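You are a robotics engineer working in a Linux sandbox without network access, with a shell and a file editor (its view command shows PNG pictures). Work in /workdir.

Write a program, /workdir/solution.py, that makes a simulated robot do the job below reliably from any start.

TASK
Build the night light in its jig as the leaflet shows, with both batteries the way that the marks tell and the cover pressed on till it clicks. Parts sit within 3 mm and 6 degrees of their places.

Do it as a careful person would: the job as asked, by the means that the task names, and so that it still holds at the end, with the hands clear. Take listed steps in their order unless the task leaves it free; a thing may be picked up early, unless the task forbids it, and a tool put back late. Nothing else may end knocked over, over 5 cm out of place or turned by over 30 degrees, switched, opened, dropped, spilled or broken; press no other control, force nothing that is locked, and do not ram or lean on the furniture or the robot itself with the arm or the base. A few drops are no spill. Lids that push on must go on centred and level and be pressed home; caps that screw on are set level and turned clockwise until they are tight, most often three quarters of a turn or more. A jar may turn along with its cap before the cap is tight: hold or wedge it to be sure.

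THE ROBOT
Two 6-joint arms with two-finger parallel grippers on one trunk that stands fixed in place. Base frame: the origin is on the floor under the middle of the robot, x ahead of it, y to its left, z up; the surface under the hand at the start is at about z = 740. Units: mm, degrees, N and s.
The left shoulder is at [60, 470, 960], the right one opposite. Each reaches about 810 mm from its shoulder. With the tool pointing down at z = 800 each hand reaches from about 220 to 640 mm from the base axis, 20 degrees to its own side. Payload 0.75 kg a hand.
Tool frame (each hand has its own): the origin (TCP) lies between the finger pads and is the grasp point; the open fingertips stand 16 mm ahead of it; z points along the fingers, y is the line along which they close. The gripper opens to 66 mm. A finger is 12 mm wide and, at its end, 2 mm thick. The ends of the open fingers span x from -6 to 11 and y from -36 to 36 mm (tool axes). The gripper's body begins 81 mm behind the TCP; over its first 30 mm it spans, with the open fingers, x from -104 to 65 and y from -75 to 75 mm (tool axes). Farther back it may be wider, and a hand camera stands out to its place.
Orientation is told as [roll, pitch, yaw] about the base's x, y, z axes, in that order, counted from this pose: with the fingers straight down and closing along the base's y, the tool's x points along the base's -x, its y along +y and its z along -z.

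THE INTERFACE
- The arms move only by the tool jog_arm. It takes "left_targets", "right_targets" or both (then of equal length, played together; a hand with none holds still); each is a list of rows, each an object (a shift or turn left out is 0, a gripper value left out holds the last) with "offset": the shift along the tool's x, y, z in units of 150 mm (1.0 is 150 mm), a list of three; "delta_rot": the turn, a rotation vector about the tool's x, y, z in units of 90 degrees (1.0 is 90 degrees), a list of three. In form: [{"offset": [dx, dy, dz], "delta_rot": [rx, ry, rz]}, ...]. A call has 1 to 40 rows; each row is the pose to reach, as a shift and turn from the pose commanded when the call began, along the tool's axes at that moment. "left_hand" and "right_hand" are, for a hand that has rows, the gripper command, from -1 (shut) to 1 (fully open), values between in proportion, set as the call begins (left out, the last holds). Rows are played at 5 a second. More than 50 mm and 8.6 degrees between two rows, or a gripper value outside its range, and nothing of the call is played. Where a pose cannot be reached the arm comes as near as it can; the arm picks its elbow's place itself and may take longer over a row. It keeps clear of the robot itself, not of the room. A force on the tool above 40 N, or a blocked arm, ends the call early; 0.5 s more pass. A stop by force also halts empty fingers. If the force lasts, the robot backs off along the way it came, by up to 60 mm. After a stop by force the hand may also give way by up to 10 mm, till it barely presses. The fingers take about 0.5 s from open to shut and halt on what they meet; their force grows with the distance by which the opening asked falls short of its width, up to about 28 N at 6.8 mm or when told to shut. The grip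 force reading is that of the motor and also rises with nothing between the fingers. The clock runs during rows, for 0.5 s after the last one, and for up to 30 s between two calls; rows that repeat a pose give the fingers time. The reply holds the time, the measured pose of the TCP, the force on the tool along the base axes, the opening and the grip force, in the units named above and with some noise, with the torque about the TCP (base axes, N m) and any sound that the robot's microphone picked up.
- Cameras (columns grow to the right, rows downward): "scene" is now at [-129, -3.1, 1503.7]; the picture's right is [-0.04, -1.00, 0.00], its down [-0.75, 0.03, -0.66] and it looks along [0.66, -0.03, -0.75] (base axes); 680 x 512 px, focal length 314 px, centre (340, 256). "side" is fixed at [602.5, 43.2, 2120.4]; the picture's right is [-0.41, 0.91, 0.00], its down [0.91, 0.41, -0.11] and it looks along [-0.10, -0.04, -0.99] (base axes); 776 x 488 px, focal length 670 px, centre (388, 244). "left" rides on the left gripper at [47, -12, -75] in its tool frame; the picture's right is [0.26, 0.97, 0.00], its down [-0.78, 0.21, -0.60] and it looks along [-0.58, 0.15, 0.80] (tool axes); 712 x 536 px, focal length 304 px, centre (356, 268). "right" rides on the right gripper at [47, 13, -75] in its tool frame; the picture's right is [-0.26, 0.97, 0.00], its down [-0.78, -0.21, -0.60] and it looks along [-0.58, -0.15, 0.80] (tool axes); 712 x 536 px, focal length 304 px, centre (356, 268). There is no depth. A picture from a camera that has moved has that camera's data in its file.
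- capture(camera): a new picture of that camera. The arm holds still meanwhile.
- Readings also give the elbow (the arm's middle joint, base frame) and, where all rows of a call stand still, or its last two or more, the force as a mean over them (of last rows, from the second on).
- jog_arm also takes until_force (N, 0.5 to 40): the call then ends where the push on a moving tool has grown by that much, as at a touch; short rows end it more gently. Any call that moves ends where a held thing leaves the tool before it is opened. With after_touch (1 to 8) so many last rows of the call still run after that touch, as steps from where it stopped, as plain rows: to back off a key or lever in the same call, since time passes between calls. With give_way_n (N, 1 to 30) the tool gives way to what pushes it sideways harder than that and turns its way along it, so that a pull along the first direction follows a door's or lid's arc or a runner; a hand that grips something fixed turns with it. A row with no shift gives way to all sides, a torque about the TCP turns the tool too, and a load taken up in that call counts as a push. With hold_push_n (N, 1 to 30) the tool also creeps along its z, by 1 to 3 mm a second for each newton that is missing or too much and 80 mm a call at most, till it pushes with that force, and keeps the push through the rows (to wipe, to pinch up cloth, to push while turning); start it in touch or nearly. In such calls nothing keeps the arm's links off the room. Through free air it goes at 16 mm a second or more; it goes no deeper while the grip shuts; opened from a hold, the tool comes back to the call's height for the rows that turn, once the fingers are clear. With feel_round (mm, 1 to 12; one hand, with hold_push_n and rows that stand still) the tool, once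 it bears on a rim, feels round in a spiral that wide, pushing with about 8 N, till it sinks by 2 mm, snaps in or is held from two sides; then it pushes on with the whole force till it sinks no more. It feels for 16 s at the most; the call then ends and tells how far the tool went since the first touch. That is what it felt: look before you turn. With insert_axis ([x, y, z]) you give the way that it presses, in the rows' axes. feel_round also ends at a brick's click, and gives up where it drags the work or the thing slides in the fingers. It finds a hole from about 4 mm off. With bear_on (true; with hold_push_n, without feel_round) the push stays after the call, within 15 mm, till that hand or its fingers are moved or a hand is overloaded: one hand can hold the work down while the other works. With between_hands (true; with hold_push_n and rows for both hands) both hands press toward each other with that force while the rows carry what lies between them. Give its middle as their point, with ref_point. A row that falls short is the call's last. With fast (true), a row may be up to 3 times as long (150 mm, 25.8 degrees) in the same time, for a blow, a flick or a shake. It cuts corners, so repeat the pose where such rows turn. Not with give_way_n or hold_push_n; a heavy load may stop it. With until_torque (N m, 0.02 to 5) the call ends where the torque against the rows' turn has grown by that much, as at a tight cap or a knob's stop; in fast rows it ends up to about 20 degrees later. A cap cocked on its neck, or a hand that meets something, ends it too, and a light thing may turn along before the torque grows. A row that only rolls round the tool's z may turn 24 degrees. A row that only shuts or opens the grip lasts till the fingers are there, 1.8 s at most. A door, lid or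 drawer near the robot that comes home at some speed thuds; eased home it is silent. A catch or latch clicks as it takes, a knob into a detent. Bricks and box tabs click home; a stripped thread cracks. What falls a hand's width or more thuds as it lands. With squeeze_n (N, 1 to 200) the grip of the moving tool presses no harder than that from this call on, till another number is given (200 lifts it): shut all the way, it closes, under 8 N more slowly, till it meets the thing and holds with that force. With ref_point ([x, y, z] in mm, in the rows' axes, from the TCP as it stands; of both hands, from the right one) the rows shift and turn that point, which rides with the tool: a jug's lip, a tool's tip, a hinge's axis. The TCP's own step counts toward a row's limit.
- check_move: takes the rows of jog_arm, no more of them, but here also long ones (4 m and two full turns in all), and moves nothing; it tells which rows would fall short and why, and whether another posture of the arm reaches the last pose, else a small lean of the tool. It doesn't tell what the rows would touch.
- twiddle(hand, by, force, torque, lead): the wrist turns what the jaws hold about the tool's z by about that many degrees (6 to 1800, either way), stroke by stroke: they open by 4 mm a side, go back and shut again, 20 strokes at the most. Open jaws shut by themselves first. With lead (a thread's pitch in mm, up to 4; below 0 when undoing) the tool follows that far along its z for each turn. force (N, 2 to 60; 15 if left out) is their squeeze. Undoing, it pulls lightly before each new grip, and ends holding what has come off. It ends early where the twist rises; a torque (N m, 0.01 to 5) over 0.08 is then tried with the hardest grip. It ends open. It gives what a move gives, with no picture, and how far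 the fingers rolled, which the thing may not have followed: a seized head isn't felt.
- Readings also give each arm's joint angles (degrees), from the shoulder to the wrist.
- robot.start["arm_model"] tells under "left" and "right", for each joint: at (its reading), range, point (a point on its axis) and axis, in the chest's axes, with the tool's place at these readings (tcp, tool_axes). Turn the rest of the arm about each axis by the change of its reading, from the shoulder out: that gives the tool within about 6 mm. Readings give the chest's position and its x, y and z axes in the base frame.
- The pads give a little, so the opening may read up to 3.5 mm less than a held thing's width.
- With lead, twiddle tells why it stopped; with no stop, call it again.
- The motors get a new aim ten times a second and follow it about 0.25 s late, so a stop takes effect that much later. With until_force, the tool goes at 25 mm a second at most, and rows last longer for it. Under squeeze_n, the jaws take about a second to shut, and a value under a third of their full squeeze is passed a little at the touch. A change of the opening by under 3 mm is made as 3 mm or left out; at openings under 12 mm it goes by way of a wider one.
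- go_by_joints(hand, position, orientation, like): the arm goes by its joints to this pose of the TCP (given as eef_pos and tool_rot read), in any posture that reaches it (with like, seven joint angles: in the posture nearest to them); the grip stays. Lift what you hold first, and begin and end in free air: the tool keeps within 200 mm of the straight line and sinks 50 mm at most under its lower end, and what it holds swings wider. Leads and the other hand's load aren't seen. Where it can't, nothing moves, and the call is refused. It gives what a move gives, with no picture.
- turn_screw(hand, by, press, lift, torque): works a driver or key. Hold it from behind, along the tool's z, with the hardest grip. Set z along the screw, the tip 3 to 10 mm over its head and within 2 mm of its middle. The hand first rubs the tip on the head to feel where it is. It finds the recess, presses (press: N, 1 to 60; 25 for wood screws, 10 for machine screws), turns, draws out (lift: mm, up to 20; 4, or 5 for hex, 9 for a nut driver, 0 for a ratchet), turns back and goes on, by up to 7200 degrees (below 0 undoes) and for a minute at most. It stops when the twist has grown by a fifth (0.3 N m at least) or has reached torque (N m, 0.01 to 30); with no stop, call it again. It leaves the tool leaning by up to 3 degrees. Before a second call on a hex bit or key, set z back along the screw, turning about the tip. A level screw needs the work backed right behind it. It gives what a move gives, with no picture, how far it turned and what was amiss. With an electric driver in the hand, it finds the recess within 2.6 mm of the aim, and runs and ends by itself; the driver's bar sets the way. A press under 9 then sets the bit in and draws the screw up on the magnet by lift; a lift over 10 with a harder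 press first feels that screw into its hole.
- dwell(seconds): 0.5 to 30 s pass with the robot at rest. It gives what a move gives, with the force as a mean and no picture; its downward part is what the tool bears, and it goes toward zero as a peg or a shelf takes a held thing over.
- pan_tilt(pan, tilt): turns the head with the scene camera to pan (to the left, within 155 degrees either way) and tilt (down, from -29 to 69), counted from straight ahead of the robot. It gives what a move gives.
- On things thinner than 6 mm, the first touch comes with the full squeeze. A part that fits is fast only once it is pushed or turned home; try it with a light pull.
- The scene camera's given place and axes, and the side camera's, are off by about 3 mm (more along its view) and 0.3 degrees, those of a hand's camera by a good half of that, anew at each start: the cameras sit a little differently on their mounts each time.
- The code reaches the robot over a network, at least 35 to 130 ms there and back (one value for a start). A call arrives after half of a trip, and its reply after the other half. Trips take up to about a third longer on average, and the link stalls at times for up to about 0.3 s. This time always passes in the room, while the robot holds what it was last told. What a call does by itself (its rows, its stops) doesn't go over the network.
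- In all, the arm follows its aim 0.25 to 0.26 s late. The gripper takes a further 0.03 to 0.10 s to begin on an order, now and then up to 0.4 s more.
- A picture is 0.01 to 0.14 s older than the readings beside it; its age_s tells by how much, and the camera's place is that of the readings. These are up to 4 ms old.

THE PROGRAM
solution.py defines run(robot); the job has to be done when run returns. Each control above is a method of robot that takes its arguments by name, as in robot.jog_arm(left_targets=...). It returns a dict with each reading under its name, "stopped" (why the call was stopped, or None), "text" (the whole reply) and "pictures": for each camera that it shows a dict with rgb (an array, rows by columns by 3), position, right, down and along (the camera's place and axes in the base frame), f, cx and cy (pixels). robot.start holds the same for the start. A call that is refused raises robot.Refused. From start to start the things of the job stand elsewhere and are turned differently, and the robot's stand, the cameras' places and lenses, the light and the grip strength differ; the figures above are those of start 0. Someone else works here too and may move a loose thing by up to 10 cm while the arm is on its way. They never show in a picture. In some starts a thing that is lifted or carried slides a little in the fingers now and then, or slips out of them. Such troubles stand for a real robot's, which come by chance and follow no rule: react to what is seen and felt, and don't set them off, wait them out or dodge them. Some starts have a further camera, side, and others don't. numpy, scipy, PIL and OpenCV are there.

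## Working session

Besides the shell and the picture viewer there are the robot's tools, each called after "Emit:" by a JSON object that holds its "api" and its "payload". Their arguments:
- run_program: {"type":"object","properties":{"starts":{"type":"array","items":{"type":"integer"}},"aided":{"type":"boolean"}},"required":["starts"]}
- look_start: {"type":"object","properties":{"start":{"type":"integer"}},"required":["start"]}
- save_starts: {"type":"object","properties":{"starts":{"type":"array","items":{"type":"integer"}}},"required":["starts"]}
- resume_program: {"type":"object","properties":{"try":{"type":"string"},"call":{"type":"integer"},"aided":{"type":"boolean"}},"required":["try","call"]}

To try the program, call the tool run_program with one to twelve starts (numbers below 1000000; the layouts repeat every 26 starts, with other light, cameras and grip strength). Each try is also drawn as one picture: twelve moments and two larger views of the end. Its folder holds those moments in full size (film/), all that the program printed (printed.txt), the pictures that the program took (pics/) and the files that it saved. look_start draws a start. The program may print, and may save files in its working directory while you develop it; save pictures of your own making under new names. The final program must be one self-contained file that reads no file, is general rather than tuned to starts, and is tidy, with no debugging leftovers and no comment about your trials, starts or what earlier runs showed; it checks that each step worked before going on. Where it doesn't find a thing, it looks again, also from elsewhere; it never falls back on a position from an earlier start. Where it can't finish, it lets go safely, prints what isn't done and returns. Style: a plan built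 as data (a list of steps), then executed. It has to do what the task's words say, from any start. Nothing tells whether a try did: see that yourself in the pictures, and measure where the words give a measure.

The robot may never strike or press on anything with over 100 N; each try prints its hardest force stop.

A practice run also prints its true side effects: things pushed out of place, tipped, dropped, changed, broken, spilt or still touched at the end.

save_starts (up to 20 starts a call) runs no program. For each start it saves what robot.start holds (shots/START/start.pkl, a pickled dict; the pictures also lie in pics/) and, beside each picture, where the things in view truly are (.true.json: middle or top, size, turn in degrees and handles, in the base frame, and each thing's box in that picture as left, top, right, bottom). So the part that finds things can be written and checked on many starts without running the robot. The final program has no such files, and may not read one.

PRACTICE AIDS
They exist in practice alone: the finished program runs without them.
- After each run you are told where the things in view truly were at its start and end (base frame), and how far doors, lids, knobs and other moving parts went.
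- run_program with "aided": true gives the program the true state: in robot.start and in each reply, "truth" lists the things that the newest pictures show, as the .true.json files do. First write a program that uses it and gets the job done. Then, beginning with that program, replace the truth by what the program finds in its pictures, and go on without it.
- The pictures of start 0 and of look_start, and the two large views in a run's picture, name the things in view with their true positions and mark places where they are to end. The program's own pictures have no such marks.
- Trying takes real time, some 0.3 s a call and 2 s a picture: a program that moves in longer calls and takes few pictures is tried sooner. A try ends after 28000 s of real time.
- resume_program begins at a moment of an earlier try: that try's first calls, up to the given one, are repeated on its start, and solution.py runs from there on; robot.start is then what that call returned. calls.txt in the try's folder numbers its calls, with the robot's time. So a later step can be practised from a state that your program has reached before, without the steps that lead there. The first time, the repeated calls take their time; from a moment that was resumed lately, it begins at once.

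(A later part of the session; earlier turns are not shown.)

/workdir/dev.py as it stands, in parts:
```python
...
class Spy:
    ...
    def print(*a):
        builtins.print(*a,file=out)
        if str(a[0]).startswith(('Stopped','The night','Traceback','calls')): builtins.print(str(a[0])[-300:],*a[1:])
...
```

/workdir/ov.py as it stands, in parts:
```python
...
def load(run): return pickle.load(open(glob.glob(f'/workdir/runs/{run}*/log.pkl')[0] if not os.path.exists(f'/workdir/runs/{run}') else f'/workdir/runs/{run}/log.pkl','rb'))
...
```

Emit:
{"api": "run_program", "payload": {"starts": [90,96,97,98,99,100,101,102,103,104,105,106], "aided": true}}

```text
start 90: the program ran to its end; ended at 642 s after 341 calls; force stops 0; side effects: none; picture: runs/029_start90/film.png
truly, at the start (base frame, mm): light bar middle [550.0, 160.0, 759.0], turned -90.0 degrees; meadow pane middle [485.0, -350.0, 776.0], turned -90.0 degrees; mountain pane middle [550.0, -350.0, 795.0], turned -90.0 degrees; sun pane middle [615.0, -350.0, 814.0], turned -90.0 degrees; battery middle [572.0, 321.0, 747.0], turned -75.0 degrees; battery middle [477.0, -157.0, 747.0], turned 61.0 degrees; wooden cover middle [649.0, 140.0, 769.0], turned -109.0 degrees; night light chassis middle [540.0, -100.0, 764.0], turned -90.0 degrees
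truly, at the end (base frame, mm): light bar middle [539.0, -99.0, 777.0], turned -90.0 degrees; meadow pane middle [527.0, -100.0, 815.0], turned -90.0 degrees; mountain pane middle [540.0, -100.0, 834.0], turned -90.0 degrees; sun pane middle [552.0, -99.0, 852.0], turned -90.0 degrees; battery middle [540.0, -71.0, 765.0], turned -90.0 degrees; battery middle [540.0, -129.0, 765.0], turned -90.0 degrees; wooden cover middle [540.0, -100.0, 775.0], turned 90.0 degrees
The night light is built.
calls 341 pictures 120 real 1007 cpu 55 MB 266

start 96: the program ran to its end; ended at 498 s after 280 calls; force stops 0; side effects: none; picture: runs/029_start96/film.png
truly, at the start (base frame, mm): light bar middle [550.0, 260.0, 759.0], turned -90.0 degrees; meadow pane middle [485.0, -250.0, 776.0], turned -90.0 degrees; mountain pane middle [550.0, -250.0, 795.0], turned -90.0 degrees; sun pane middle [615.0, -250.0, 814.0], turned -90.0 degrees; battery middle [372.0, -8.0, 747.0], turned 156.0 degrees; battery middle [471.0, 149.0, 752.0], turned -75.0 degrees; wooden cover middle [705.0, 251.0, 767.0], turned -15.0 degrees
truly, at the end (base frame, mm): light bar middle [541.0, 1.0, 777.0], turned -90.0 degrees; meadow pane middle [529.0, 0.0, 815.0], turned -90.0 degrees; mountain pane middle [541.0, 0.0, 834.0], turned -90.0 degrees; sun pane middle [552.0, 1.0, 852.0], turned -90.0 degrees; battery middle [540.0, -29.0, 766.0], turned -91.0 degrees; battery middle [540.0, 29.0, 765.0], turned -90.0 degrees; wooden cover middle [540.0, 0.0, 775.0], turned -90.0 degrees
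The night light is built.
calls 280 pictures 103 real 788 cpu 32 MB 229

start 97: the program ran to its end; ended at 646 s after 377 calls; force stops 0; side effects: none; picture: runs/029_start97/film.png
truly, at the start (base frame, mm): light bar middle [550.0, 160.0, 759.0], turned -90.0 degrees; meadow pane middle [485.0, -350.0, 776.0], turned -90.0 degrees; mountain pane middle [550.0, -350.0, 795.0], turned -90.0 degrees; sun pane middle [615.0, -350.0, 814.0], turned -90.0 degrees; battery middle [333.0, 159.0, 747.0], turned -72.0 degrees; battery middle [618.0, 276.0, 752.0], turned 80.0 degrees; wooden cover middle [664.0, 111.0, 769.0], turned 116.0 degrees
truly, at the end (base frame, mm): light bar middle [540.0, -100.0, 777.0], turned -90.0 degrees; meadow pane middle [528.0, -100.0, 815.0], turned -90.0 degrees; mountain pane middle [540.0, -100.0, 834.0], turned -90.0 degrees; sun pane middle [552.0, -99.0, 852.0], turned -90.0 degrees; battery middle [540.0, -129.0, 765.0], turned -90.0 degrees; battery middle [540.0, -71.0, 765.0], turned -91.0 degrees; wooden cover middle [540.0, -100.0, 775.0], turned 90.0 degrees
The night light is built.
calls 377 pictures 128 real 1045 cpu 54 MB 269

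start 98: the program ran to its end; ended at 493 s after 289 calls; force stops 0; side effects: none; picture: runs/029_start98/film.png
truly, at the start (base frame, mm): light bar middle [550.0, 160.0, 759.0], turned -90.0 degrees; meadow pane middle [485.0, -350.0, 776.0], turned -90.0 degrees; mountain pane middle [550.0, -350.0, 795.0], turned -90.0 degrees; sun pane middle [615.0, -350.0, 814.0], turned -90.0 degrees; battery middle [440.0, -101.0, 747.0], turned 180.0 degrees; battery middle [360.0, 52.0, 747.0], turned -131.0 degrees; wooden cover middle [643.0, -114.0, 761.0], turned -95.0 degrees; night light chassis middle [540.0, -100.0, 764.0], turned -90.0 degrees
truly, at the end (base frame, mm): light bar middle [540.0, -100.0, 777.0], turned -90.0 degrees; meadow pane middle [529.0, -100.0, 815.0], turned -90.0 degrees; mountain pane middle [540.0, -99.0, 834.0], turned -90.0 degrees; sun pane middle [552.0, -99.0, 852.0], turned -90.0 degrees; battery middle [541.0, -129.0, 765.0], turned -90.0 degrees; battery middle [541.0, -71.0, 765.0], turned -90.0 degrees; wooden cover middle [540.0, -100.0, 775.0], turned -90.0 degrees
The night light is built.
calls 289 pictures 106 real 780 cpu 41 MB 247

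start 99: the program ran to its end; ended at 493 s after 296 calls; force stops 0; side effects: none; picture: runs/029_start99/film.png
truly, at the start (base frame, mm): light bar middle [550.0, 260.0, 759.0], turned -90.0 degrees; meadow pane middle [485.0, -250.0, 776.0], turned -90.0 degrees; mountain pane middle [550.0, -250.0, 795.0], turned -90.0 degrees; sun pane middle [615.0, -250.0, 814.0], turned -90.0 degrees; battery middle [457.0, 199.0, 755.0], turned -101.0 degrees; battery middle [362.0, -11.0, 747.0], turned 41.0 degrees; wooden cover middle [677.0, 296.0, 768.0], turned 28.0 degrees; night light chassis middle [540.0, 0.0, 764.0], turned -90.0 degrees
truly, at the end (base frame, mm): light bar middle [540.0, -1.0, 777.0], turned -90.0 degrees; meadow pane middle [528.0, -1.0, 815.0], turned -90.0 degrees; mountain pane middle [537.0, -1.0, 834.0], turned -90.0 degrees; sun pane middle [552.0, -1.0, 852.0], turned -90.0 degrees; battery middle [540.0, 29.0, 765.0], turned -90.0 degrees; battery middle [540.0, -29.0, 765.0], turned -89.0 degrees; wooden cover middle [540.0, 0.0, 775.0], turned -90.0 degrees
The night light is built.
calls 296 pictures 108 real 761 cpu 33 MB 238

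start 100: the program ran to its end; ended at 510 s after 292 calls; force stops 0; side effects: none; picture: runs/029_start100/film.png
truly, at the start (base frame, mm): light bar middle [550.0, 260.0, 759.0], turned -90.0 degrees; meadow pane middle [485.0, -250.0, 776.0], turned -90.0 degrees; mountain pane middle [550.0, -250.0, 795.0], turned -90.0 degrees; sun pane middle [615.0, -250.0, 814.0], turned -90.0 degrees; battery middle [451.0, 199.0, 755.0], turned 40.0 degrees; battery middle [432.0, 32.0, 747.0], turned 121.0 degrees; wooden cover middle [348.0, 84.0, 761.0], turned -88.0 degrees; night light chassis middle [540.0, 0.0, 764.0], turned -90.0 degrees
truly, at the end (base frame, mm): light bar middle [541.0, 1.0, 777.0], turned -90.0 degrees; meadow pane middle [529.0, 0.0, 815.0], turned -90.0 degrees; mountain pane middle [541.0, 0.0, 834.0], turned -90.0 degrees; sun pane middle [553.0, 0.0, 852.0], turned -90.0 degrees; battery middle [540.0, 29.0, 765.0], turned -89.0 degrees; battery middle [541.0, -29.0, 766.0], turned -90.0 degrees; wooden cover middle [540.0, 0.0, 775.0], turned -90.0 degrees
The night light is built.
calls 292 pictures 104 real 784 cpu 36 MB 224

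start 101: the program ran to its end; ended at 584 s after 337 calls; force stops 0; side effects: none; picture: runs/029_start101/film.png
truly, at the start (base frame, mm): light bar middle [550.0, 260.0, 759.0], turned -90.0 degrees; meadow pane middle [485.0, -250.0, 776.0], turned -90.0 degrees; mountain pane middle [550.0, -250.0, 795.0], turned -90.0 degrees; sun pane middle [615.0, -250.0, 814.0], turned -90.0 degrees; battery middle [692.0, 266.0, 747.0], turned 154.0 degrees; battery middle [608.0, 252.0, 755.0], turned 88.0 degrees; wooden cover middle [326.0, 59.0, 761.0], turned 171.0 degrees; night light chassis middle [540.0, 0.0, 764.0], turned -90.0 degrees
truly, at the end (base frame, mm): light bar middle [540.0, 0.0, 777.0], turned -90.0 degrees; meadow pane middle [528.0, -1.0, 815.0], turned -90.0 degrees; mountain pane middle [540.0, -1.0, 834.0], turned -90.0 degrees; sun pane middle [552.0, 0.0, 852.0], turned -90.0 degrees; battery middle [540.0, 29.0, 765.0], turned -90.0 degrees; battery middle [540.0, -29.0, 766.0], turned -90.0 degrees; wooden cover middle [540.0, 0.0, 775.0], turned -90.0 degrees
The night light is built.
calls 337 pictures 121 real 916 cpu 39 MB 231

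start 102: the program ran to its end; ended at 509 s after 308 calls; force stops 0; side effects: none; picture: runs/029_start102/film.png
truly, at the start (base frame, mm): light bar middle [550.0, 260.0, 759.0], turned -90.0 degrees; meadow pane middle [485.0, -250.0, 776.0], turned -90.0 degrees; mountain pane middle [550.0, -250.0, 795.0], turned -90.0 degrees; sun pane middle [615.0, -250.0, 814.0], turned -90.0 degrees; battery middle [428.0, 55.0, 747.0], turned -21.0 degrees; battery middle [656.0, 128.0, 747.0], turned -98.0 degrees; wooden cover middle [632.0, 301.0, 769.0], turned -89.0 degrees; night light chassis middle [540.0, 0.0, 764.0], turned -90.0 degrees
truly, at the end (base frame, mm): light bar middle [539.0, 0.0, 777.0], turned -90.0 degrees; meadow pane middle [528.0, 0.0, 815.0], turned -90.0 degrees; mountain pane middle [540.0, 0.0, 834.0], turned -90.0 degrees; sun pane middle [552.0, 0.0, 852.0], turned -90.0 degrees; battery middle [540.0, -29.0, 765.0], turned -90.0 degrees; battery middle [540.0, 29.0, 765.0], turned -90.0 degrees; wooden cover middle [540.0, 0.0, 775.0], turned -90.0 degrees
The night light is built.
calls 308 pictures 112 real 816 cpu 35 MB 229

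start 103: the program ran to its end; ended at 596 s after 341 calls; force stops 0; side effects: none; picture: runs/029_start103/film.png
truly, at the start (base frame, mm): light bar middle [550.0, 160.0, 759.0], turned -90.0 degrees; meadow pane middle [485.0, -350.0, 776.0], turned -90.0 degrees; mountain pane middle [550.0, -350.0, 795.0], turned -90.0 degrees; sun pane middle [615.0, -350.0, 814.0], turned -90.0 degrees; battery middle [426.0, 258.0, 753.0], turned -5.0 degrees; battery middle [394.0, -29.0, 747.0], turned 85.0 degrees; wooden cover middle [690.0, 246.0, 765.0], turned 125.0 degrees; night light chassis middle [540.0, -100.0, 764.0], turned -90.0 degrees
truly, at the end (base frame, mm): light bar middle [541.0, -99.0, 777.0], turned -90.0 degrees; meadow pane middle [529.0, -99.0, 815.0], turned -90.0 degrees; mountain pane middle [541.0, -99.0, 834.0], turned -90.0 degrees; sun pane middle [553.0, -99.0, 852.0], turned -90.0 degrees; battery middle [540.0, -71.0, 765.0], turned -91.0 degrees; battery middle [540.0, -129.0, 765.0], turned -90.0 degrees; wooden cover middle [540.0, -100.0, 775.0], turned 90.0 degrees
The night light is built.
calls 341 pictures 118 real 934 cpu 46 MB 259

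start 104: the program ran to its end; ended at 448 s after 278 calls; force stops 0; side effects: none; picture: runs/029_start104/film.png
truly, at the start (base frame, mm): light bar middle [550.0, 260.0, 759.0], turned -90.0 degrees; meadow pane middle [485.0, -250.0, 776.0], turned -90.0 degrees; mountain pane middle [550.0, -250.0, 795.0], turned -90.0 degrees; sun pane middle [615.0, -250.0, 814.0], turned -90.0 degrees; battery middle [443.0, 81.0, 747.0], turned 162.0 degrees; battery middle [453.0, 10.0, 747.0], turned -8.0 degrees; wooden cover middle [620.0, 260.0, 769.0], turned -89.0 degrees; night light chassis middle [540.0, 0.0, 764.0], turned -90.0 degrees
truly, at the end (base frame, mm): light bar middle [541.0, -1.0, 777.0], turned -90.0 degrees; meadow pane middle [529.0, 0.0, 815.0], turned -90.0 degrees; mountain pane middle [541.0, -1.0, 834.0], turned -90.0 degrees; sun pane middle [552.0, 0.0, 852.0], turned -90.0 degrees; battery middle [541.0, 29.0, 766.0], turned -90.0 degrees; battery middle [541.0, -29.0, 765.0], turned -90.0 degrees; wooden cover middle [541.0, 0.0, 775.0], turned -90.0 degrees
The night light is built.
calls 278 pictures 105 real 707 cpu 31 MB 229

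start 105: the program ran to its end; ended at 621 s after 339 calls; force stops 0; side effects: none; picture: runs/029_start105/film.png
truly, at the start (base frame, mm): light bar middle [550.0, 160.0, 759.0], turned -90.0 degrees; meadow pane middle [485.0, -350.0, 776.0], turned -90.0 degrees; mountain pane middle [550.0, -350.0, 795.0], turned -90.0 degrees; sun pane middle [615.0, -350.0, 814.0], turned -90.0 degrees; battery middle [414.0, -134.0, 747.0], turned -63.0 degrees; battery middle [402.0, -203.0, 747.0], turned 13.0 degrees; wooden cover middle [643.0, -108.0, 761.0], turned 98.0 degrees; night light chassis middle [540.0, -100.0, 764.0], turned -90.0 degrees
truly, at the end (base frame, mm): light bar middle [541.0, -100.0, 777.0], turned -90.0 degrees; meadow pane middle [528.0, -100.0, 815.0], turned -90.0 degrees; mountain pane middle [541.0, -99.0, 834.0], turned -90.0 degrees; sun pane middle [553.0, -99.0, 852.0], turned -90.0 degrees; battery middle [540.0, -71.0, 765.0], turned -90.0 degrees; battery middle [540.0, -129.0, 765.0], turned -90.0 degrees; wooden cover middle [540.0, -100.0, 775.0], turned 90.0 degrees
The night light is built.
calls 339 pictures 122 real 952 cpu 46 MB 249

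start 106: the program ran to its end; ended at 563 s after 325 calls; force stops 0; side effects: none; picture: runs/029_start106/film.png
truly, at the start (base frame, mm): light bar middle [550.0, 260.0, 759.0], turned -90.0 degrees; meadow pane middle [485.0, -250.0, 776.0], turned -90.0 degrees; mountain pane middle [550.0, -250.0, 795.0], turned -90.0 degrees; sun pane middle [615.0, -250.0, 814.0], turned -90.0 degrees; battery middle [532.0, 146.0, 747.0], turned 170.0 degrees; battery middle [478.0, 407.0, 747.0], turned -132.0 degrees; wooden cover middle [654.0, 302.0, 769.0], turned -111.0 degrees; night light chassis middle [540.0, 0.0, 764.0], turned -90.0 degrees
truly, at the end (base frame, mm): light bar middle [540.0, -1.0, 777.0], turned -90.0 degrees; meadow pane middle [528.0, 0.0, 815.0], turned -90.0 degrees; mountain pane middle [540.0, 0.0, 834.0], turned -90.0 degrees; sun pane middle [547.0, 0.0, 852.0], turned -90.0 degrees; battery middle [540.0, -30.0, 766.0], turned -90.0 degrees; battery middle [540.0, 28.0, 766.0], turned -90.0 degrees; wooden cover middle [540.0, -1.0, 775.0], turned -90.0 degrees
The night light is built.
calls 325 pictures 115 real 881 cpu 38 MB 258
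```

```bash
cd /workdir && ./sm.sh 029
```

```text
029_start100 [firs] L2 [seco] L1>rest R1 [ligh] L1. [cove] R1. push+ [mead] R1. [moun] R1. [sun] R1.. [withdraw] | The night light is built. | calls 292 pictures 104 real 784 cpu 36 MB 224
029_start101 [firs] srch(9 light bar False) L2>rest L3r6. push+ [seco] L0>rest R3. push+ [ligh] L1. [cove] L3r4. push+ [mead] R1. [moun] R1..... [sun] R2.. [withdraw] | The night light is built. | calls 337 pictures 121 real 916 cpu 39 MB 231
029_start102 [firs] L12er12>rest L2. push+ [seco] L7. push+ [ligh] L2r3.. [cove] L1. push+ [mead] R1.. [moun] R1. [sun] R1.. [withdraw] | The night light is built. | calls 308 pictures 112 real 816 cpu 35 MB 229
029_start103 [firs] L0>rest R0. push+ [seco] R0 [ligh] L1>rest R1. [cove] L2>rest R0. push+ [mead] R0.. [moun] R0.. [sun] R0. [withdraw] | The night light is built. | calls 341 pictures 118 real 934 cpu 46 MB 259
029_start104 [firs] L5r6. push+ [seco] L4. push+ [ligh] L5. [cove] L1. push+ [mead] R1. [moun] R1. [sun] R1... [withdraw] | The night light is built. | calls 278 pictures 105 real 707 cpu 31 MB 229
029_start105 [firs] R1. push- push+ [seco] R0 {#80 the second battery is not where it was} srch(27 second battery True [) R0. push+ [ligh] L1>rest R1. [cove] R29r18 {#194 the right arm can't get there from where it stands}. push- push+ [mead] R0.. [moun] R0. [sun] R0. [withdraw] | The night light is built. | calls 339 pictures 122 real 952 cpu 46 MB 249
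029_start106 [firs] L1. push+ [seco] L3e>rest R2. push+ [ligh] L0. [cove] L4r4>rest L0. push+ [mead] R1. [moun] R1. [sun] R1... [withdraw] | The night light is built. | calls 325 pictures 115 real 881 cpu 38 MB 258
029_start90 [firs] L0>rest R2. push+ [seco] R3r-6. push+ [ligh] L1>rest R1. [cove] L42r23 {#189 the left arm can't get there from where it stands} {#190 the cover can't be put down as it is held} ASIDE R0. push+ [mead] R0.. [moun] R0. [sun] R0. [withdraw] | The night light is built. | calls 341 pictures 120 real 1007 cpu 55 MB 266
029_start96 [firs] L6 {#30 the first battery is not where it was} L2. push+ [seco] R1 [ligh] L1. [cove] L2. push+ [mead] R1. [moun] R1.. [sun] R1. [withdraw] | The night light is built. | calls 280 pictures 103 real 788 cpu 32 MB 229
029_start97 [firs] L0r-6>rest R2. push+ [seco] R6r12. push- push+ [ligh] L1>rest R2. [cove] L1>rest R0. push+ [mead] R0.. [moun] R0.. [sun] R0... [withdraw] | The night light is built. | calls 377 pictures 128 real 1045 cpu 54 MB 269
029_start98 [firs] R1. push+ [seco] R0. push+ [ligh] L1>rest R1. [cove] R6r4. push+ [mead] R0. [moun] R0. [sun] R0. [withdraw] | The night light is built. | calls 289 pictures 106 real 780 cpu 41 MB 247
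029_start99 [firs] L2r6 [seco] L6r-6. push- push+ [ligh] L1. [cove] L1 <!#153 jog_arm stopped in row 5 (left hand): the held thing left the tool; the commanded pose is now the measur> {#153 the left arm was stopped: stopped in row 5 (left hand): the held thing left t} srch(53 cover True) L2. push+ [mead] R1. [moun] R1. [sun] R2. [withdraw] | The night light is built. | calls 296 pictures 108 real 761 cpu 33 MB 238
```

```bash
cd /workdir && cat > t_lean.py <<'E'
import pickle,glob,sys,numpy as np
for d in sorted(sum([glob.glob(f'runs/{r}_*/log.pkl') for r in sys.argv[1:]],[])):
    L=pickle.load(open(d,'rb'));last={}
    seq=sorted([(c[0],c[3].get('truth')) for c in L['calls']]+[(l['n'],l['truth']) for l in L['looks']],key=lambda x:x[0])
    for n,t in seq:
        for x in t or []: last[x['name']]=x
    if 'wooden cover' not in last: continue
    c=np.array(last['wooden cover']['centre'])
    print(d[5:-8],'cover',c,' '.join('%s %+.0f'%(p,last[p+' pane']['centre'][0]-c[0]-o) for p,o in(('meadow',-12),('mountain',0),('sun',12)) if p+' pane' in last))
print(last['sun pane'])
E
python t_lean.py 025 026 027 028 029; cat start0/pics/*.json | head -50
```

```text
027_start37 cover [540.   0. 775.] meadow +1 mountain +1 sun +0
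027_start43 cover [ 540. -100.  775.] meadow +1 mountain +0 sun +0
027_start62 cover [540.   0. 775.] meadow +0 mountain +0 sun +0
027_start64 cover [ 540. -100.  775.] meadow +0 mountain +0 sun -5
027_start66 cover [590. -50. 775.] meadow +0 mountain +0 sun -3
027_start76 cover [540.   0. 775.] meadow +0 mountain +0 sun +0
027_start80 cover [540.   0. 775.] meadow +0 mountain +0 sun +0
027_start81 cover [ 540. -100.  775.] meadow -1 mountain +0 sun +0
027_start82 cover [540.   0. 775.] meadow +1 mountain +1 sun +1
027_start83 cover [ 540. -100.  775.] meadow +1 mountain +1 sun +1
027_start84 cover [590.   0. 775.] meadow +0 mountain +3 sun -2
027_start85 cover [ 540. -100.  775.] meadow +1 mountain +0 sun +0
028_start64 cover [ 540. -100.  775.] meadow +1 mountain +0 sun +0
028_start84 cover [590.   0. 775.] meadow +0 mountain +0 sun -2
028_start86 cover [590. -50. 775.] meadow +0 mountain +0 sun -2
028_start87 cover [540.   0. 775.] meadow +0 mountain +0 sun +0
028_start88 cover [540.   0. 775.] meadow +0 mountain -3 sun +0
028_start89 cover [540.   0. 775.] meadow +0 mountain +0 sun +0
028_start90 cover [649. 140. 769.] meadow -152 mountain -99 sun -46
028_start91 cover [540.  50. 775.] meadow +0 mountain +0 sun +0
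028_start92 cover [590. -50. 775.] meadow -1 mountain +0 sun -5
028_start93 cover [590. -50. 775.] meadow +0 mountain +0 sun +0
028_start94 cover [540.  50. 775.] meadow +0 mountain +0 sun +5
028_start95 cover [553. 342. 761.] meadow -56 mountain -3 sun +50
029_start100 cover [540.   0. 775.] meadow +1 mountain +1 sun +1
029_start101 cover [540.   0. 775.] meadow +0 mountain +0 sun +0
029_start102 cover [540.   0. 775.] meadow +0 mountain +0 sun +0
029_start103 cover [ 540. -100.  775.] meadow +1 mountain +1 sun +1
029_start104 cover [541.   0. 775.] meadow +0 mountain +0 sun -1
029_start105 cover [ 540. -100.  775.] meadow +0 mountain +1 sun +1
029_start106 cover [540.  -1. 775.] meadow +0 mountain +0 sun -5
029_start90 cover [ 540. -100.  775.] meadow -1 mountain +0 sun +0
029_start96 cover [540.   0. 775.] meadow +1 mountain +1 sun +0
029_start97 cover [ 540. -100.  775.] meadow +0 mountain +0 sun +0
029_start98 cover [ 540. -100.  775.] meadow +1 mountain +0 sun +0
029_start99 cover [540.   0. 775.] meadow +0 mountain -3 sun +0
{'name': 'sun pane', 'centre': [552.0, -1.0, 852.0], 'size': [120.0, 3.0, 136.0], 'yaw': -90.0, 'tilt': 0, 'foot_top_z': [785.0, 920.0]}
{"position": [245.6, 737.0, 1088.1], "right": [-0.259, 0.9657, -0.0149], "down": [0.7858, 0.2197, 0.5781], "along": [0.5616, 0.138, -0.8158], "f": 304.0, "cx": 356.0, "cy": 268.0, "age_s": 0.025}{"position": [309.5, -669.1, 1099.2], "right": [0.2597, 0.9656, 0.0112], "down": [0.7878, -0.2187, 0.5757], "along": [0.5585, -0.1407, -0.8176], "f": 304.0, "cx": 356.0, "cy": 268.0, "age_s": 0.013}{"position": [-129.0, -3.1, 1503.7], "right": [-0.0407, -0.9992, 0.0], "down": [-0.7522, 0.0306, -0.6582], "along": [0.6576, -0.0268, -0.7529], "f": 313.5, "cx": 340.0, "cy": 256.0, "age_s": 0.019}{"position": [602.5, 43.2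, 2120.4], "right": [-0.4128, 0.9108, 0.0], "down": [0.9057, 0.4105, -0.1059], "along": [-0.0964, -0.0437, -0.9944], "f": 670.4, "cx": 388.0, "cy": 244.0, "age_s": 0.018}
```

```bash
cd /workdir && cat > t_lean2.py <<'E'
import pickle,glob,sys,numpy as np
for a in sys.argv[1:]:
    run,name=a.split(':')
    L=pickle.load(open(f'runs/{run}/log.pkl','rb'));last=None;print(a)
    seq=sorted([(c[0],c[3].get('truth'),c[1]+str(c[2])[:30]) for c in L['calls']]+[(l['n'],l['truth'],'look %d %s'%(i,l['side'])) for i,l in enumerate(L['looks'])],key=lambda x:x[0])
    for n,t,w in seq:
        for x in t or []:
            if name in x['name'] and (k:=(x['centre'],x['tilt'],x['yaw'],x['foot_top_z']))!=last: last=k;print('  ',n,w,k)
E
python t_lean2.py 029_start106:sun 029_start99:mountain 028_start94:sun 028_start88:mountain 027_start66:sun 028_start84:sun 028_start92:sun 027_start64:sun 027_start84:mountain | cut -c1-150
```

```text
029_start106:sun
   1 go_by_joints{'hand': 'left', 'position': [ ([615.0, -250.0, 814.0], 0, -90.0, [746.0, 882.0])
   292 jog_arm{} ([614.0, -250.0, 860.0], 1, -90.0, [792.0, 928.0])
   293 jog_arm{} ([550.0, -1.0, 899.0], 1, -90.0, [830.0, 967.0])
   294 jog_arm{} ([550.0, -1.0, 899.0], 1, -90.0, [831.0, 968.0])
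   297 jog_arm{} ([554.0, -2.0, 895.0], 1, -91.0, [827.0, 964.0])
   300 jog_arm{} ([551.0, 0.0, 873.0], 1, -90.0, [804.0, 941.0])
   303 jog_arm{} ([552.0, 1.0, 864.0], 0, -90.0, [796.0, 932.0])
   304 jog_arm{} ([553.0, 2.0, 864.0], 0, -90.0, [796.0, 932.0])
   305 jog_arm{} ([553.0, 1.0, 863.0], 1, -90.0, [795.0, 932.0])
   308 jog_arm{} ([553.0, 0.0, 865.0], 1, -91.0, [796.0, 933.0])
   309 jog_arm{} ([554.0, 1.0, 864.0], 1, -91.0, [797.0, 932.0])
   310 jog_arm{} ([554.0, 1.0, 864.0], 1, -91.0, [796.0, 933.0])
   313 jog_arm{} ([551.0, 0.0, 862.0], 1, -90.0, [794.0, 931.0])
   314 jog_arm{} ([551.0, 0.0, 858.0], 1, -90.0, [790.0, 927.0])
   315 jog_arm{} ([551.0, 0.0, 855.0], 1, -90.0, [787.0, 924.0])
   316 jog_arm{} ([551.0, 0.0, 853.0], 1, -90.0, [785.0, 922.0])
   320 jog_arm{'right_hand': -0.606060606060 ([548.0, 0.0, 852.0], 3, -90.0, [785.0, 920.0])
   321 jog_arm{} ([547.0, 0.0, 852.0], 4, -90.0, [785.0, 920.0])
029_start99:mountain
   1 go_by_joints{'hand': 'left', 'position': [ ([550.0, -250.0, 795.0], 0, -90.0, [746.0, 844.0])
   240 jog_arm{} ([548.0, -249.0, 844.0], 1, -90.0, [794.0, 893.0])
   241 jog_arm{} ([536.0, 3.0, 885.0], 0, -89.0, [836.0, 934.0])
   245 jog_arm{} ([535.0, 4.0, 875.0], 0, -89.0, [826.0, 925.0])
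   246 look 86 left ([535.0, 4.0, 875.0], 0, -89.0, [826.0, 924.0])
   248 jog_arm{} ([540.0, -1.0, 853.0], 0, -90.0, [804.0, 902.0])
   251 jog_arm{} ([540.0, -1.0, 841.0], 0, -90.0, [792.0, 890.0])
   252 jog_arm{} ([541.0, -1.0, 840.0], 0, -90.0, [791.0, 889.0])
   253 jog_arm{} ([541.0, -1.0, 836.0], 0, -90.0, [787.0, 885.0])
   254 jog_arm{} ([541.0, -1.0, 834.0], 0, -90.0, [785.0, 883.0])
   257 jog_arm{'right_hand': -0.606060606060 ([540.0, -1.0, 834.0], 0, -90.0, [785.0, 883.0])
   275 jog_arm{} ([537.0, -1.0, 834.0], 4, -90.0, [785.0, 883.0])
028_start94:sun
   1 go_by_joints{'hand': 'left', 'position': [ ([615.0, -200.0, 814.0], 0, -90.0, [746.0, 882.0])
   283 jog_arm{'right_hand': -1.0} ([615.0, -200.0, 814.0], 0, -91.0, [746.0, 882.0])
   284 jog_arm{} ([614.0, -201.0, 862.0], 1, -90.0, [794.0, 930.0])
   285 jog_arm{} ([550.0, 52.0, 902.0], 1, -90.0, [834.0, 970.0])
   289 jog_arm{} ([550.0, 51.0, 895.0], 0, -90.0, [827.0, 963.0])
   292 jog_arm{} ([552.0, 49.0, 871.0], 0, -90.0, [804.0, 939.0])
   295 jog_arm{} ([552.0, 50.0, 861.0], 0, -90.0, [794.0, 929.0])
   296 jog_arm{} ([552.0, 50.0, 858.0], 0, -90.0, [790.0, 926.0])
   297 jog_arm{} ([552.0, 50.0, 855.0], 0, -90.0, [787.0, 923.0])
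   298 jog_arm{} ([553.0, 50.0, 853.0], 0, -90.0, [785.0, 921.0])
   301 jog_arm{'right_hand': -0.606060606060 ([555.0, 50.0, 852.0], 3, -90.0, [785.0, 920.0])
   302 jog_arm{} ([557.0, 50.0, 852.0], 4, -90.0, [785.0, 920.0])
028_start88:mountain
   1 go_by_joints{'hand': 'left', 'position': [ ([550.0, -250.0, 795.0], 0, -90.0, [746.0, 844.0])
   251 jog_arm{} ([548.0, -250.0, 844.0], 1, -90.0, [795.0, 894.0])
   252 jog_arm{} ([539.0, 3.0, 884.0], 0, -89.0, [834.0, 933.0])
   253 jog_arm{} ([539.0, 3.0, 883.0], 0, -89.0, [834.0, 933.0])
   256 jog_arm{} ([539.0, 2.0, 875.0], 0, -90.0, [826.0, 924.0])
   258 look 87 right ([539.0, 2.0, 875.0], 0, -90.0, [825.0, 924.0])
   259 jog_arm{} ([542.0, -3.0, 854.0], 0, -90.0, [805.0, 903.0])
   262 jog_arm{} ([540.0, 1.0, 845.0], 0, -90.0, [796.0, 894.0])
   263 jog_arm{} ([540.0, 0.0, 841.0], 0, -90.0, [792.0, 891.0])
   264 jog_arm{} ([540.0, 0.0, 838.0], 0, -90.0, [789.0, 887.0])
   265 jog_arm{} ([540.0, 0.0, 834.0], 0, -90.0, [785.0, 883.0])
   268 jog_arm{'right_hand': -0.606060606060 ([537.0, 0.0, 834.0], 4, -90.0, [785.0, 883.0])
027_start66:sun
   1 go_by_joints{'hand': 'left', 'position': [ ([665.0, -300.0, 814.0], 0, -90.0, [746.0, 882.0])
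   370 jog_arm{'right_hand': -1.0} ([658.0, -300.0, 814.0], 6, -90.0, [746.0, 881.0])
   371 jog_arm{} ([655.0, -301.0, 858.0], 5, -90.0, [790.0, 926.0])
   372 jog_arm{} ([597.0, -49.0, 902.0], 3, -90.0, [834.0, 970.0])
   373 jog_arm{} ([597.0, -49.0, 902.0], 3, -90.0, [834.0, 971.0])
   375 look 128 right ([597.0, -49.0, 903.0], 3, -90.0, [834.0, 971.0])
   376 jog_arm{} ([598.0, -49.0, 895.0], 3, -90.0, [826.0, 963.0])
   377 look 129 left ([598.0, -49.0, 894.0], 3, -90.0, [826.0, 963.0])
   379 jog_arm{} ([600.0, -51.0, 871.0], 2, -90.0, [803.0, 939.0])
   382 jog_arm{} ([599.0, -49.0, 864.0], 3, -90.0, [796.0, 932.0])
   383 jog_arm{} ([599.0, -49.0, 860.0], 3, -90.0, [792.0, 928.0])
   384 jog_arm{} ([599.0, -50.0, 854.0], 2, -90.0, [786.0, 922.0])
   385 jog_arm{} ([599.0, -49.0, 853.0], 2, -90.0, [785.0, 921.0])
   388 jog_arm{'right_hand': -0.606060606060 ([599.0, -49.0, 852.0], 3, -90.0, [785.0, 920.0])
028_start84:sun
   1 go_by_joints{'hand': 'left', 'position': [ ([665.0, -250.0, 814.0], 0, -90.0, [746.0, 882.0])
   295 jog_arm{'right_hand': -1.0} ([661.0, -250.0, 814.0], 4, -90.0, [746.0, 882.0])
   296 jog_arm{} ([660.0, -250.0, 860.0], 3, -90.0, [792.0, 927.0])
   297 jog_arm{} ([600.0, -1.0, 895.0], 2, -90.0, [827.0, 964.0])
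   298 jog_arm{} ([600.0, -1.0, 896.0], 2, -90.0, [827.0, 964.0])
   301 jog_arm{} ([600.0, 0.0, 890.0], 1, -90.0, [822.0, 958.0])
   304 jog_arm{} ([599.0, 0.0, 869.0], 2, -90.0, [801.0, 937.0])
   305 look 107 left ([599.0, 0.0, 869.0], 2, -90.0, [801.0, 936.0])
   306 look 108 right ([599.0, 0.0, 868.0], 2, -90.0, [801.0, 936.0])
   307 jog_arm{} ([599.0, -1.0, 858.0], 2, -91.0, [790.0, 926.0])
   308 jog_arm{} ([600.0, -1.0, 855.0], 2, -91.0, [787.0, 923.0])
   309 jog_arm{} ([600.0, -1.0, 852.0], 2, -91.0, [785.0, 920.0])
028_start92:sun
   1 go_by_joints{'hand': 'left', 'position': [ ([665.0, -300.0, 814.0], 0, -90.0, [746.0, 882.0])
   313 jog_arm{} ([663.0, -300.0, 814.0], 2, -90.0, [746.0, 882.0])
   314 jog_arm{'right_hand': -1.0} ([658.0, -300.0, 814.0], 7, -90.0, [746.0, 881.0])
   315 jog_arm{} ([655.0, -300.0, 862.0], 5, -89.0, [794.0, 930.0])
   316 jog_arm{} ([598.0, -48.0, 904.0], 3, -90.0, [835.0, 972.0])
   317 jog_arm{} ([598.0, -48.0, 904.0], 3, -90.0, [836.0, 972.0])
   321 jog_arm{} ([599.0, -48.0, 896.0], 3, -90.0, [828.0, 964.0])
   324 jog_arm{} ([598.0, -50.0, 870.0], 2, -90.0, [802.0, 939.0])
   327 jog_arm{} ([599.0, -49.0, 864.0], 3, -90.0, [796.0, 932.0])
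   328 jog_arm{} ([601.0, -49.0, 864.0], 3, -90.0, [796.0, 932.0])
   329 jog_arm{} ([602.0, -48.0, 865.0], 3, -90.0, [796.0, 933.0])
   332 jog_arm{} ([599.0, -51.0, 863.0], 3, -90.0, [795.0, 932.0])
   333 jog_arm{} ([599.0, -50.0, 860.0], 3, -90.0, [791.0, 928.0])
   334 jog_arm{} ([599.0, -50.0, 856.0], 3, -90.0, [788.0, 925.0])
   335 jog_arm{} ([599.0, -50.0, 853.0], 3, -90.0, [785.0, 921.0])
   338 jog_arm{'right_hand': -0.606060606060 ([597.0, -50.0, 852.0], 4, -90.0, [785.0, 920.0])
027_start64:sun
   1 go_by_joints{'hand': 'left', 'position': [ ([615.0, -350.0, 814.0], 0, -90.0, [746.0, 882.0])
   337 jog_arm{'right_hand': -1.0} ([615.0, -350.0, 814.0], 1, -90.0, [746.0, 882.0])
   338 jog_arm{} ([614.0, -351.0, 860.0], 1, -90.0, [792.0, 928.0])
   339 jog_arm{} ([554.0, -101.0, 903.0], 1, -89.0, [834.0, 971.0])
   340 jog_arm{} ([554.0, -102.0, 904.0], 1, -90.0, [836.0, 972.0])
   343 jog_arm{} ([553.0, -103.0, 892.0], 1, -90.0, [824.0, 961.0])
   344 look 118 left ([553.0, -103.0, 892.0], 1, -90.0, [824.0, 960.0])
   346 jog_arm{} ([552.0, -99.0, 872.0], 1, -90.0, [804.0, 940.0])
   348 look 121 right ([551.0, -99.0, 872.0], 1, -90.0, [804.0, 940.0])
   349 jog_arm{} ([551.0, -99.0, 862.0], 1, -90.0, [794.0, 930.0])
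   350 jog_arm{} ([551.0, -99.0, 858.0], 1, -90.0, [790.0, 926.0])
   351 jog_arm{} ([551.0, -99.0, 853.0], 1, -90.0, [785.0, 921.0])
   354 jog_arm{'right_hand': -0.606060606060 ([554.0, -100.0, 852.0], 2, -90.0, [785.0, 920.0])
   355 jog_arm{} ([547.0, -100.0, 852.0], 4, -90.0, [785.0, 920.0])
027_start84:mountain
   1 go_by_joints{'hand': 'left', 'position': [ ([600.0, -250.0, 795.0], 0, -90.0, [746.0, 844.0])
   397 jog_arm{} ([599.0, -251.0, 843.0], 1, -90.0, [794.0, 892.0])
   398 jog_arm{} ([587.0, -1.0, 884.0], 2, -90.0, [835.0, 933.0])
   402 jog_arm{} ([588.0, -1.0, 877.0], 2, -90.0, [827.0, 926.0])
   405 jog_arm{} ([587.0, 0.0, 852.0], 2, -90.0, [803.0, 901.0])
   408 jog_arm{} ([588.0, 0.0, 844.0], 2, -90.0, [795.0, 893.0])
   409 jog_arm{} ([588.0, 0.0, 838.0], 2, -90.0, [789.0, 887.0])
   410 jog_arm{} ([588.0, 0.0, 835.0], 2, -90.0, [785.0, 884.0])
   411 jog_arm{} ([588.0, 0.0, 834.0], 2, -90.0, [785.0, 883.0])
   414 jog_arm{'right_hand': -0.606060606060 ([590.0, 0.0, 834.0], 0, -90.0, [785.0, 883.0])
   431 jog_arm{'right_hand': -1.0} ([588.0, 0.0, 834.0], 2, -91.0, [785.0, 883.0])
   432 jog_arm{} ([583.0, -1.0, 876.0], 0, -92.0, [827.0, 925.0])
   433 jog_arm{} ([586.0, 2.0, 879.0], 2, -90.0, [829.0, 930.0])
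   434 jog_arm{} ([586.0, 3.0, 879.0], 2, -90.0, [829.0, 930.0])
   437 jog_arm{} ([587.0, -3.0, 872.0], 2, -90.0, [822.0, 921.0])
   440 jog_arm{} ([590.0, -1.0, 855.0], 3, -90.0, [806.0, 904.0])
   443 jog_arm{} ([587.0, 0.0, 846.0], 2, -90.0, [797.0, 895.0])
   444 jog_arm{} ([588.0, 0.0, 844.0], 2, -90.0, [795.0, 894.0])
   445 jog_arm{} ([589.0, -1.0, 837.0], 2, -90.0, [787.0, 886.0])
   446 jog_arm{} ([589.0, -1.0, 834.0], 2, -90.0, [785.0, 883.0])
   449 jog_arm{'right_hand': -0.606060606060 ([589.0, -1.0, 834.0], 1, -90.0, [785.0, 883.0])
   450 jog_arm{} ([590.0, -1.0, 834.0], 0, -90.0, [785.0, 883.0])
   466 jog_arm{'right_hand': -1.0} ([586.0, -1.0, 835.0], 2, -91.0, [786.0, 884.0])
   467 jog_arm{} ([585.0, -3.0, 879.0], 1, -94.0, [830.0, 929.0])
   468 jog_arm{} ([586.0, 2.0, 881.0], 3, -90.0, [830.0, 932.0])
   469 jog_arm{} ([587.0, 2.0, 881.0], 3, -90.0, [830.0, 932.0])
   471 look 172 right ([587.0, 2.0, 881.0], 3, -90.0, [830.0, 933.0])
   472 jog_arm{} ([590.0, -5.0, 884.0], 3, -90.0, [832.0, 935.0])
   475 jog_arm{} ([587.0, -6.0, 857.0], 2, -90.0, [806.0, 908.0])
   478 jog_arm{} ([587.0, -2.0, 849.0], 3, -89.0, [798.0, 900.0])
   479 jog_arm{} ([588.0, -2.0, 849.0], 3, -89.0, [798.0, 900.0])
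   480 jog_arm{} ([588.0, -1.0, 849.0], 3, -89.0, [797.0, 901.0])
   483 jog_arm{} ([589.0, -2.0, 851.0], 4, -90.0, [800.0, 903.0])
   484 jog_arm{} ([589.0, -2.0, 848.0], 3, -90.0, [796.0, 899.0])
   485 jog_arm{} ([589.0, -3.0, 840.0], 3, -90.0, [788.0, 892.0])
   486 jog_arm{} ([589.0, -3.0, 840.0], 3, -90.0, [788.0, 891.0])
   487 jog_arm{} ([589.0, -3.0, 837.0], 3, -90.0, [786.0, 889.0])
   490 jog_arm{'right_hand': -0.606060606060 ([590.0, -3.0, 837.0], 2, -90.0, [786.0, 888.0])
   507 jog_arm{'right_hand': -1.0} ([587.0, -3.0, 838.0], 3, -91.0, [787.0, 890.0])
   508 jog_arm{} ([584.0, -2.0, 883.0], 2, -92.0, [831.0, 934.0])
   509 jog_arm{} ([587.0, 2.0, 883.0], 3, -90.0, [831.0, 934.0])
   513 jog_arm{} ([585.0, 0.0, 884.0], 2, -89.0, [833.0, 934.0])
   515 look 190 right ([585.0, 0.0, 883.0], 2, -89.0, [833.0, 934.0])
   516 jog_arm{} ([588.0, -1.0, 856.0], 3, -89.0, [806.0, 906.0])
   517 look 191 left ([588.0, -1.0, 856.0], 3, -89.0, [806.0, 905.0])
   519 jog_arm{} ([585.0, -3.0, 850.0], 2, -91.0, [800.0, 900.0])
   520 jog_arm{} ([586.0, -3.0, 850.0], 3, -91.0, [800.0, 901.0])
   521 jog_arm{} ([586.0, -2.0, 850.0], 3, -91.0, [800.0, 901.0])
   524 jog_arm{} ([583.0, 0.0, 846.0], 2, -91.0, [796.0, 895.0])
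   525 jog_arm{} ([583.0, 0.0, 841.0], 2, -91.0, [792.0, 891.0])
   526 jog_arm{} ([583.0, 1.0, 840.0], 2, -91.0, [790.0, 889.0])
   527 jog_arm{} ([583.0, 1.0, 839.0], 2, -91.0, [789.0, 888.0])
   530 jog_arm{'right_hand': -0.606060606060 ([581.0, 1.0, 837.0], 7, -90.0, [788.0, 885.0])
   531 jog_arm{} ([577.0, 1.0, 836.0], 12, -91.0, [788.0, 884.0])
   559 jog_arm{} ([593.0, 1.0, 834.0], 4, -90.0, [785.0, 883.0])
   561 jog_arm{} ([593.0, 1.0, 834.0], 3, -90.0, [785.0, 883.0])
   564 look 210 right ([593.0, 1.0, 834.0], 4, -90.0, [785.0, 883.0])
   565 jog_arm{'right_hand': -0.606060606060 ([593.0, 1.0, 834.0], 3, -90.0, [785.0, 883.0])
```

```bash
cd /workdir && python t_lean2.py 029_start99:sun | cut -c1-150; grep -n -A60 'seat sun' runs/029_start99/dev.txt | cut -c1-170 | head -70
```

```text
029_start99:sun
   1 go_by_joints{'hand': 'left', 'position': [ ([615.0, -250.0, 814.0], 0, -90.0, [746.0, 882.0])
   274 jog_arm{} ([613.0, -250.0, 862.0], 1, -90.0, [794.0, 930.0])
   275 jog_arm{} ([544.0, 1.0, 887.0], 2, -89.0, [818.0, 956.0])
   276 jog_arm{} ([544.0, 1.0, 887.0], 1, -89.0, [818.0, 956.0])
   279 jog_arm{} ([548.0, 3.0, 890.0], 0, -89.0, [822.0, 959.0])
   282 jog_arm{} ([552.0, 1.0, 872.0], 0, -90.0, [804.0, 940.0])
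   285 jog_arm{} ([552.0, 0.0, 861.0], 0, -90.0, [793.0, 929.0])
   286 jog_arm{} ([552.0, 0.0, 859.0], 0, -90.0, [791.0, 927.0])
   287 jog_arm{} ([552.0, 0.0, 854.0], 0, -90.0, [786.0, 922.0])
   288 jog_arm{} ([552.0, -1.0, 853.0], 0, -90.0, [785.0, 921.0])
   291 jog_arm{'right_hand': -0.606060606060 ([555.0, -1.0, 852.0], 3, -90.0, [785.0, 920.0])
   292 jog_arm{} ([552.0, -1.0, 852.0], 0, -90.0, [785.0, 920.0])
356:== 10 seat sun pane #260
357- - locate #260
358-   ~travel #261 right [ 568. -252.  884.] q [ 28.  28.  91. -26.  35.  26.]
359- look 94 (#263) right
360-    ~94 sun pane True 0.95 of 148 s1.3 moved [-0.1 -0.7 -0.5 -0.7 -0.  -0.3] vs truth [ 8.3 10.2 -0.9] 0.7
361-   plan sun pane right w3/20 cost 2.1 along 17 z 97 lean -54 cam up roll 0  (0 s)
362- - pick #263
363-   ~travel #265 right [ 621. -268.  896.] q [ 4. 54. 50. 55. 80. 81.]
364- look 95 (#266) right
365-    ?95 jig True 0.64 of 111 s1.1 / 0.84 of 81 s0.5 moved [ 0.9 -0.3 -1.1  0.  -0.2  0. ] vs truth [3.6 8.9 0.4] 0.9
366-   ~trim [ 32.4  -1.  -19.9   0.5  -0.3   0.1]
367- look 96 (#268) right
368-    ?96 jig False 0.53 of 107 s0.7 / 0.79 of 74 s0.2 moved [0. 0. 0. 0. 0. 0.] vs truth [3.6 8.9 0.4] 0.9
369-   ~trim [ 32.1  -1.1 -21.9   0.3  -0.   -0. ]
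370- look 97 (#270) right
371-    ?97 jig True 0.61 of 109 s0.9 / 0.79 of 62 s0.3 moved [ 0.2 -0.4 -0.2 -0.  -0.   0.1] vs truth [3.6 8.9 0.4] 0.9
372-   ~trim [ 3.4  0.6 -1.3 -0.1  0.1 -0.2]
373-   gap 1.8 F 32.9 off plan [ 2.7  0.  -1.9 -0.   0.2  0. ]
374- - insert #274
375-   ~travel #275 right [551. -20. 919.] q [ 30.  54.  42.  52.  63. 103.]
376-   ~travel #276 left [523.  76. 890.] q [36. 37. 73. 19. 41.  6.]
377-   misfit 97 over 35.5 beside 9.7 [-1.6 -8.7 34.7 -0.9 -1.   1.3] vs truth [ 4.9 10.4 -0.5] 1.3
378- look 98 (#277) left
379-    ~98 sun pane True 0.97 of 85 s0.5 moved [ 1.1 -0.4 -0.3 -0.1 -0.   0.4] vs truth [ 4.6  9.3 -0.8] 1.7
380- look 99 (#278) right
381-    ~99 sun pane True 0.98 of 63 s0.9 moved [ 0.2 -0.  -0.1 -0.2  0.1 -0.5] vs truth [ 4.7  8.7 -1.4] 1.0
382-   ~trim [-2.5 -5.4 37.9 -0.2 -0.4  0.9]
383- look 100 (#280) left
384-    ~100 sun pane True 0.95 of 91 s0.4 moved [-0.2  0.   0.1  0.   0.1 -0. ] vs truth [ 3.6  8.7 -0.1] 0.9
385- look 101 (#281) right
386-    ~101 sun pane True 0.97 of 66 s0.3 moved [ 0.   0.  -0.1 -0.   0.  -0. ] vs truth [ 3.6  8.4 -0.9] 0.8
387-   ~trim [-1.3 -0.2 19.9  0.3  0.1  0.2]
388- look 102 (#283) left
389-    ~102 sun pane True 0.91 of 80 s0.7 moved [ 0.1  0.  -0.2  0.  -0.   0. ] vs truth [ 4.   8.7 -0.4] 1.2
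390- look 103 (#284) right
391-    ?103 jig True 0.66 of 27 s0.4 / 0.70 of 27 s0.2 moved [-0.1  0.1  0.   0.   0.  -0. ] vs truth [3.6 9.  0.4] 0.9
392-    ?103 cover True 0.68 of 24 s0.3 / 0.64 of 25 s0.1 moved [-0. -0.  0.  0.  0. -0.] vs truth [ 4.1  8.3 -0.3] 1.0
393-    ~103 sun pane True 0.94 of 76 s0.3 moved [ 0.1  0.  -0.1  0.  -0.   0. ] vs truth [ 3.7  8.5 -1.2] 1.2
394-   peck [ 0.4 -0.3  0.3  0.   0.  -0. ]
395- look 104 (#289) left
396-    ~104 sun pane True 0.98 of 72 s0.3 moved [-0.4  0.   0.3 -0.   0.3 -0. ] vs truth [ 4.1  9.2 -0.5] 0.9
397- look 105 (#290) right
398-    ?105 jig True 0.60 of 35 s0.4 / 0.57 of 34 s0.1 moved [-0.2  0.3  0.1  0.1  0.1 -0. ] vs truth [3.6 9.  0.4] 0.9
399-   misfit 105 over 0.4 beside 0.6 [ 0.4 -0.3  0.2 -0.1  0.3 -0.1] vs truth [ 4.3  8.9 -1. ] 0.9
400- - release #290
401- - locate #292
402- look 106 (#293) left
403-    ~106 sun pane True 0.93 of 72 s1.0 moved [-0.3  0.4  1.3 -0.2  0.5 -0.2] vs truth [ 4.6  8.8 -0.7] 0.8
404- look 107 (#294) right
405-   misfit 107 over 0.2 beside 0.5 [-0.1 -0.3 -0.5 -0.4  0.8 -0.3] vs truth [ 4.6  8.7 -0.7] 0.7
406-   misfit 107 over 0.2 beside 0.5 [-0.1 -0.3 -0.5 -0.4  0.8 -0.3] vs truth [ 4.6  8.7 -0.7] 0.7
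407-   misfit 107 over 0.2 beside 0.5 [-0.1 -0.3 -0.5 -0.4  0.8 -0.3] vs truth [ 4.6  8.7 -0.7] 0.7
408-== 11 withdraw #294
409-   ~travel #295 left [ 419.  471. 1034.] q [ 0.  0. 95.  0. 85.  0.]
410-   ~travel #296 right [ 421. -469. 1035.] q [ 0.  0. 95.  0. 85.  0.]
411-The night light is built.
412-calls 296 pictures 108 real 761 cpu 33 MB 238
```

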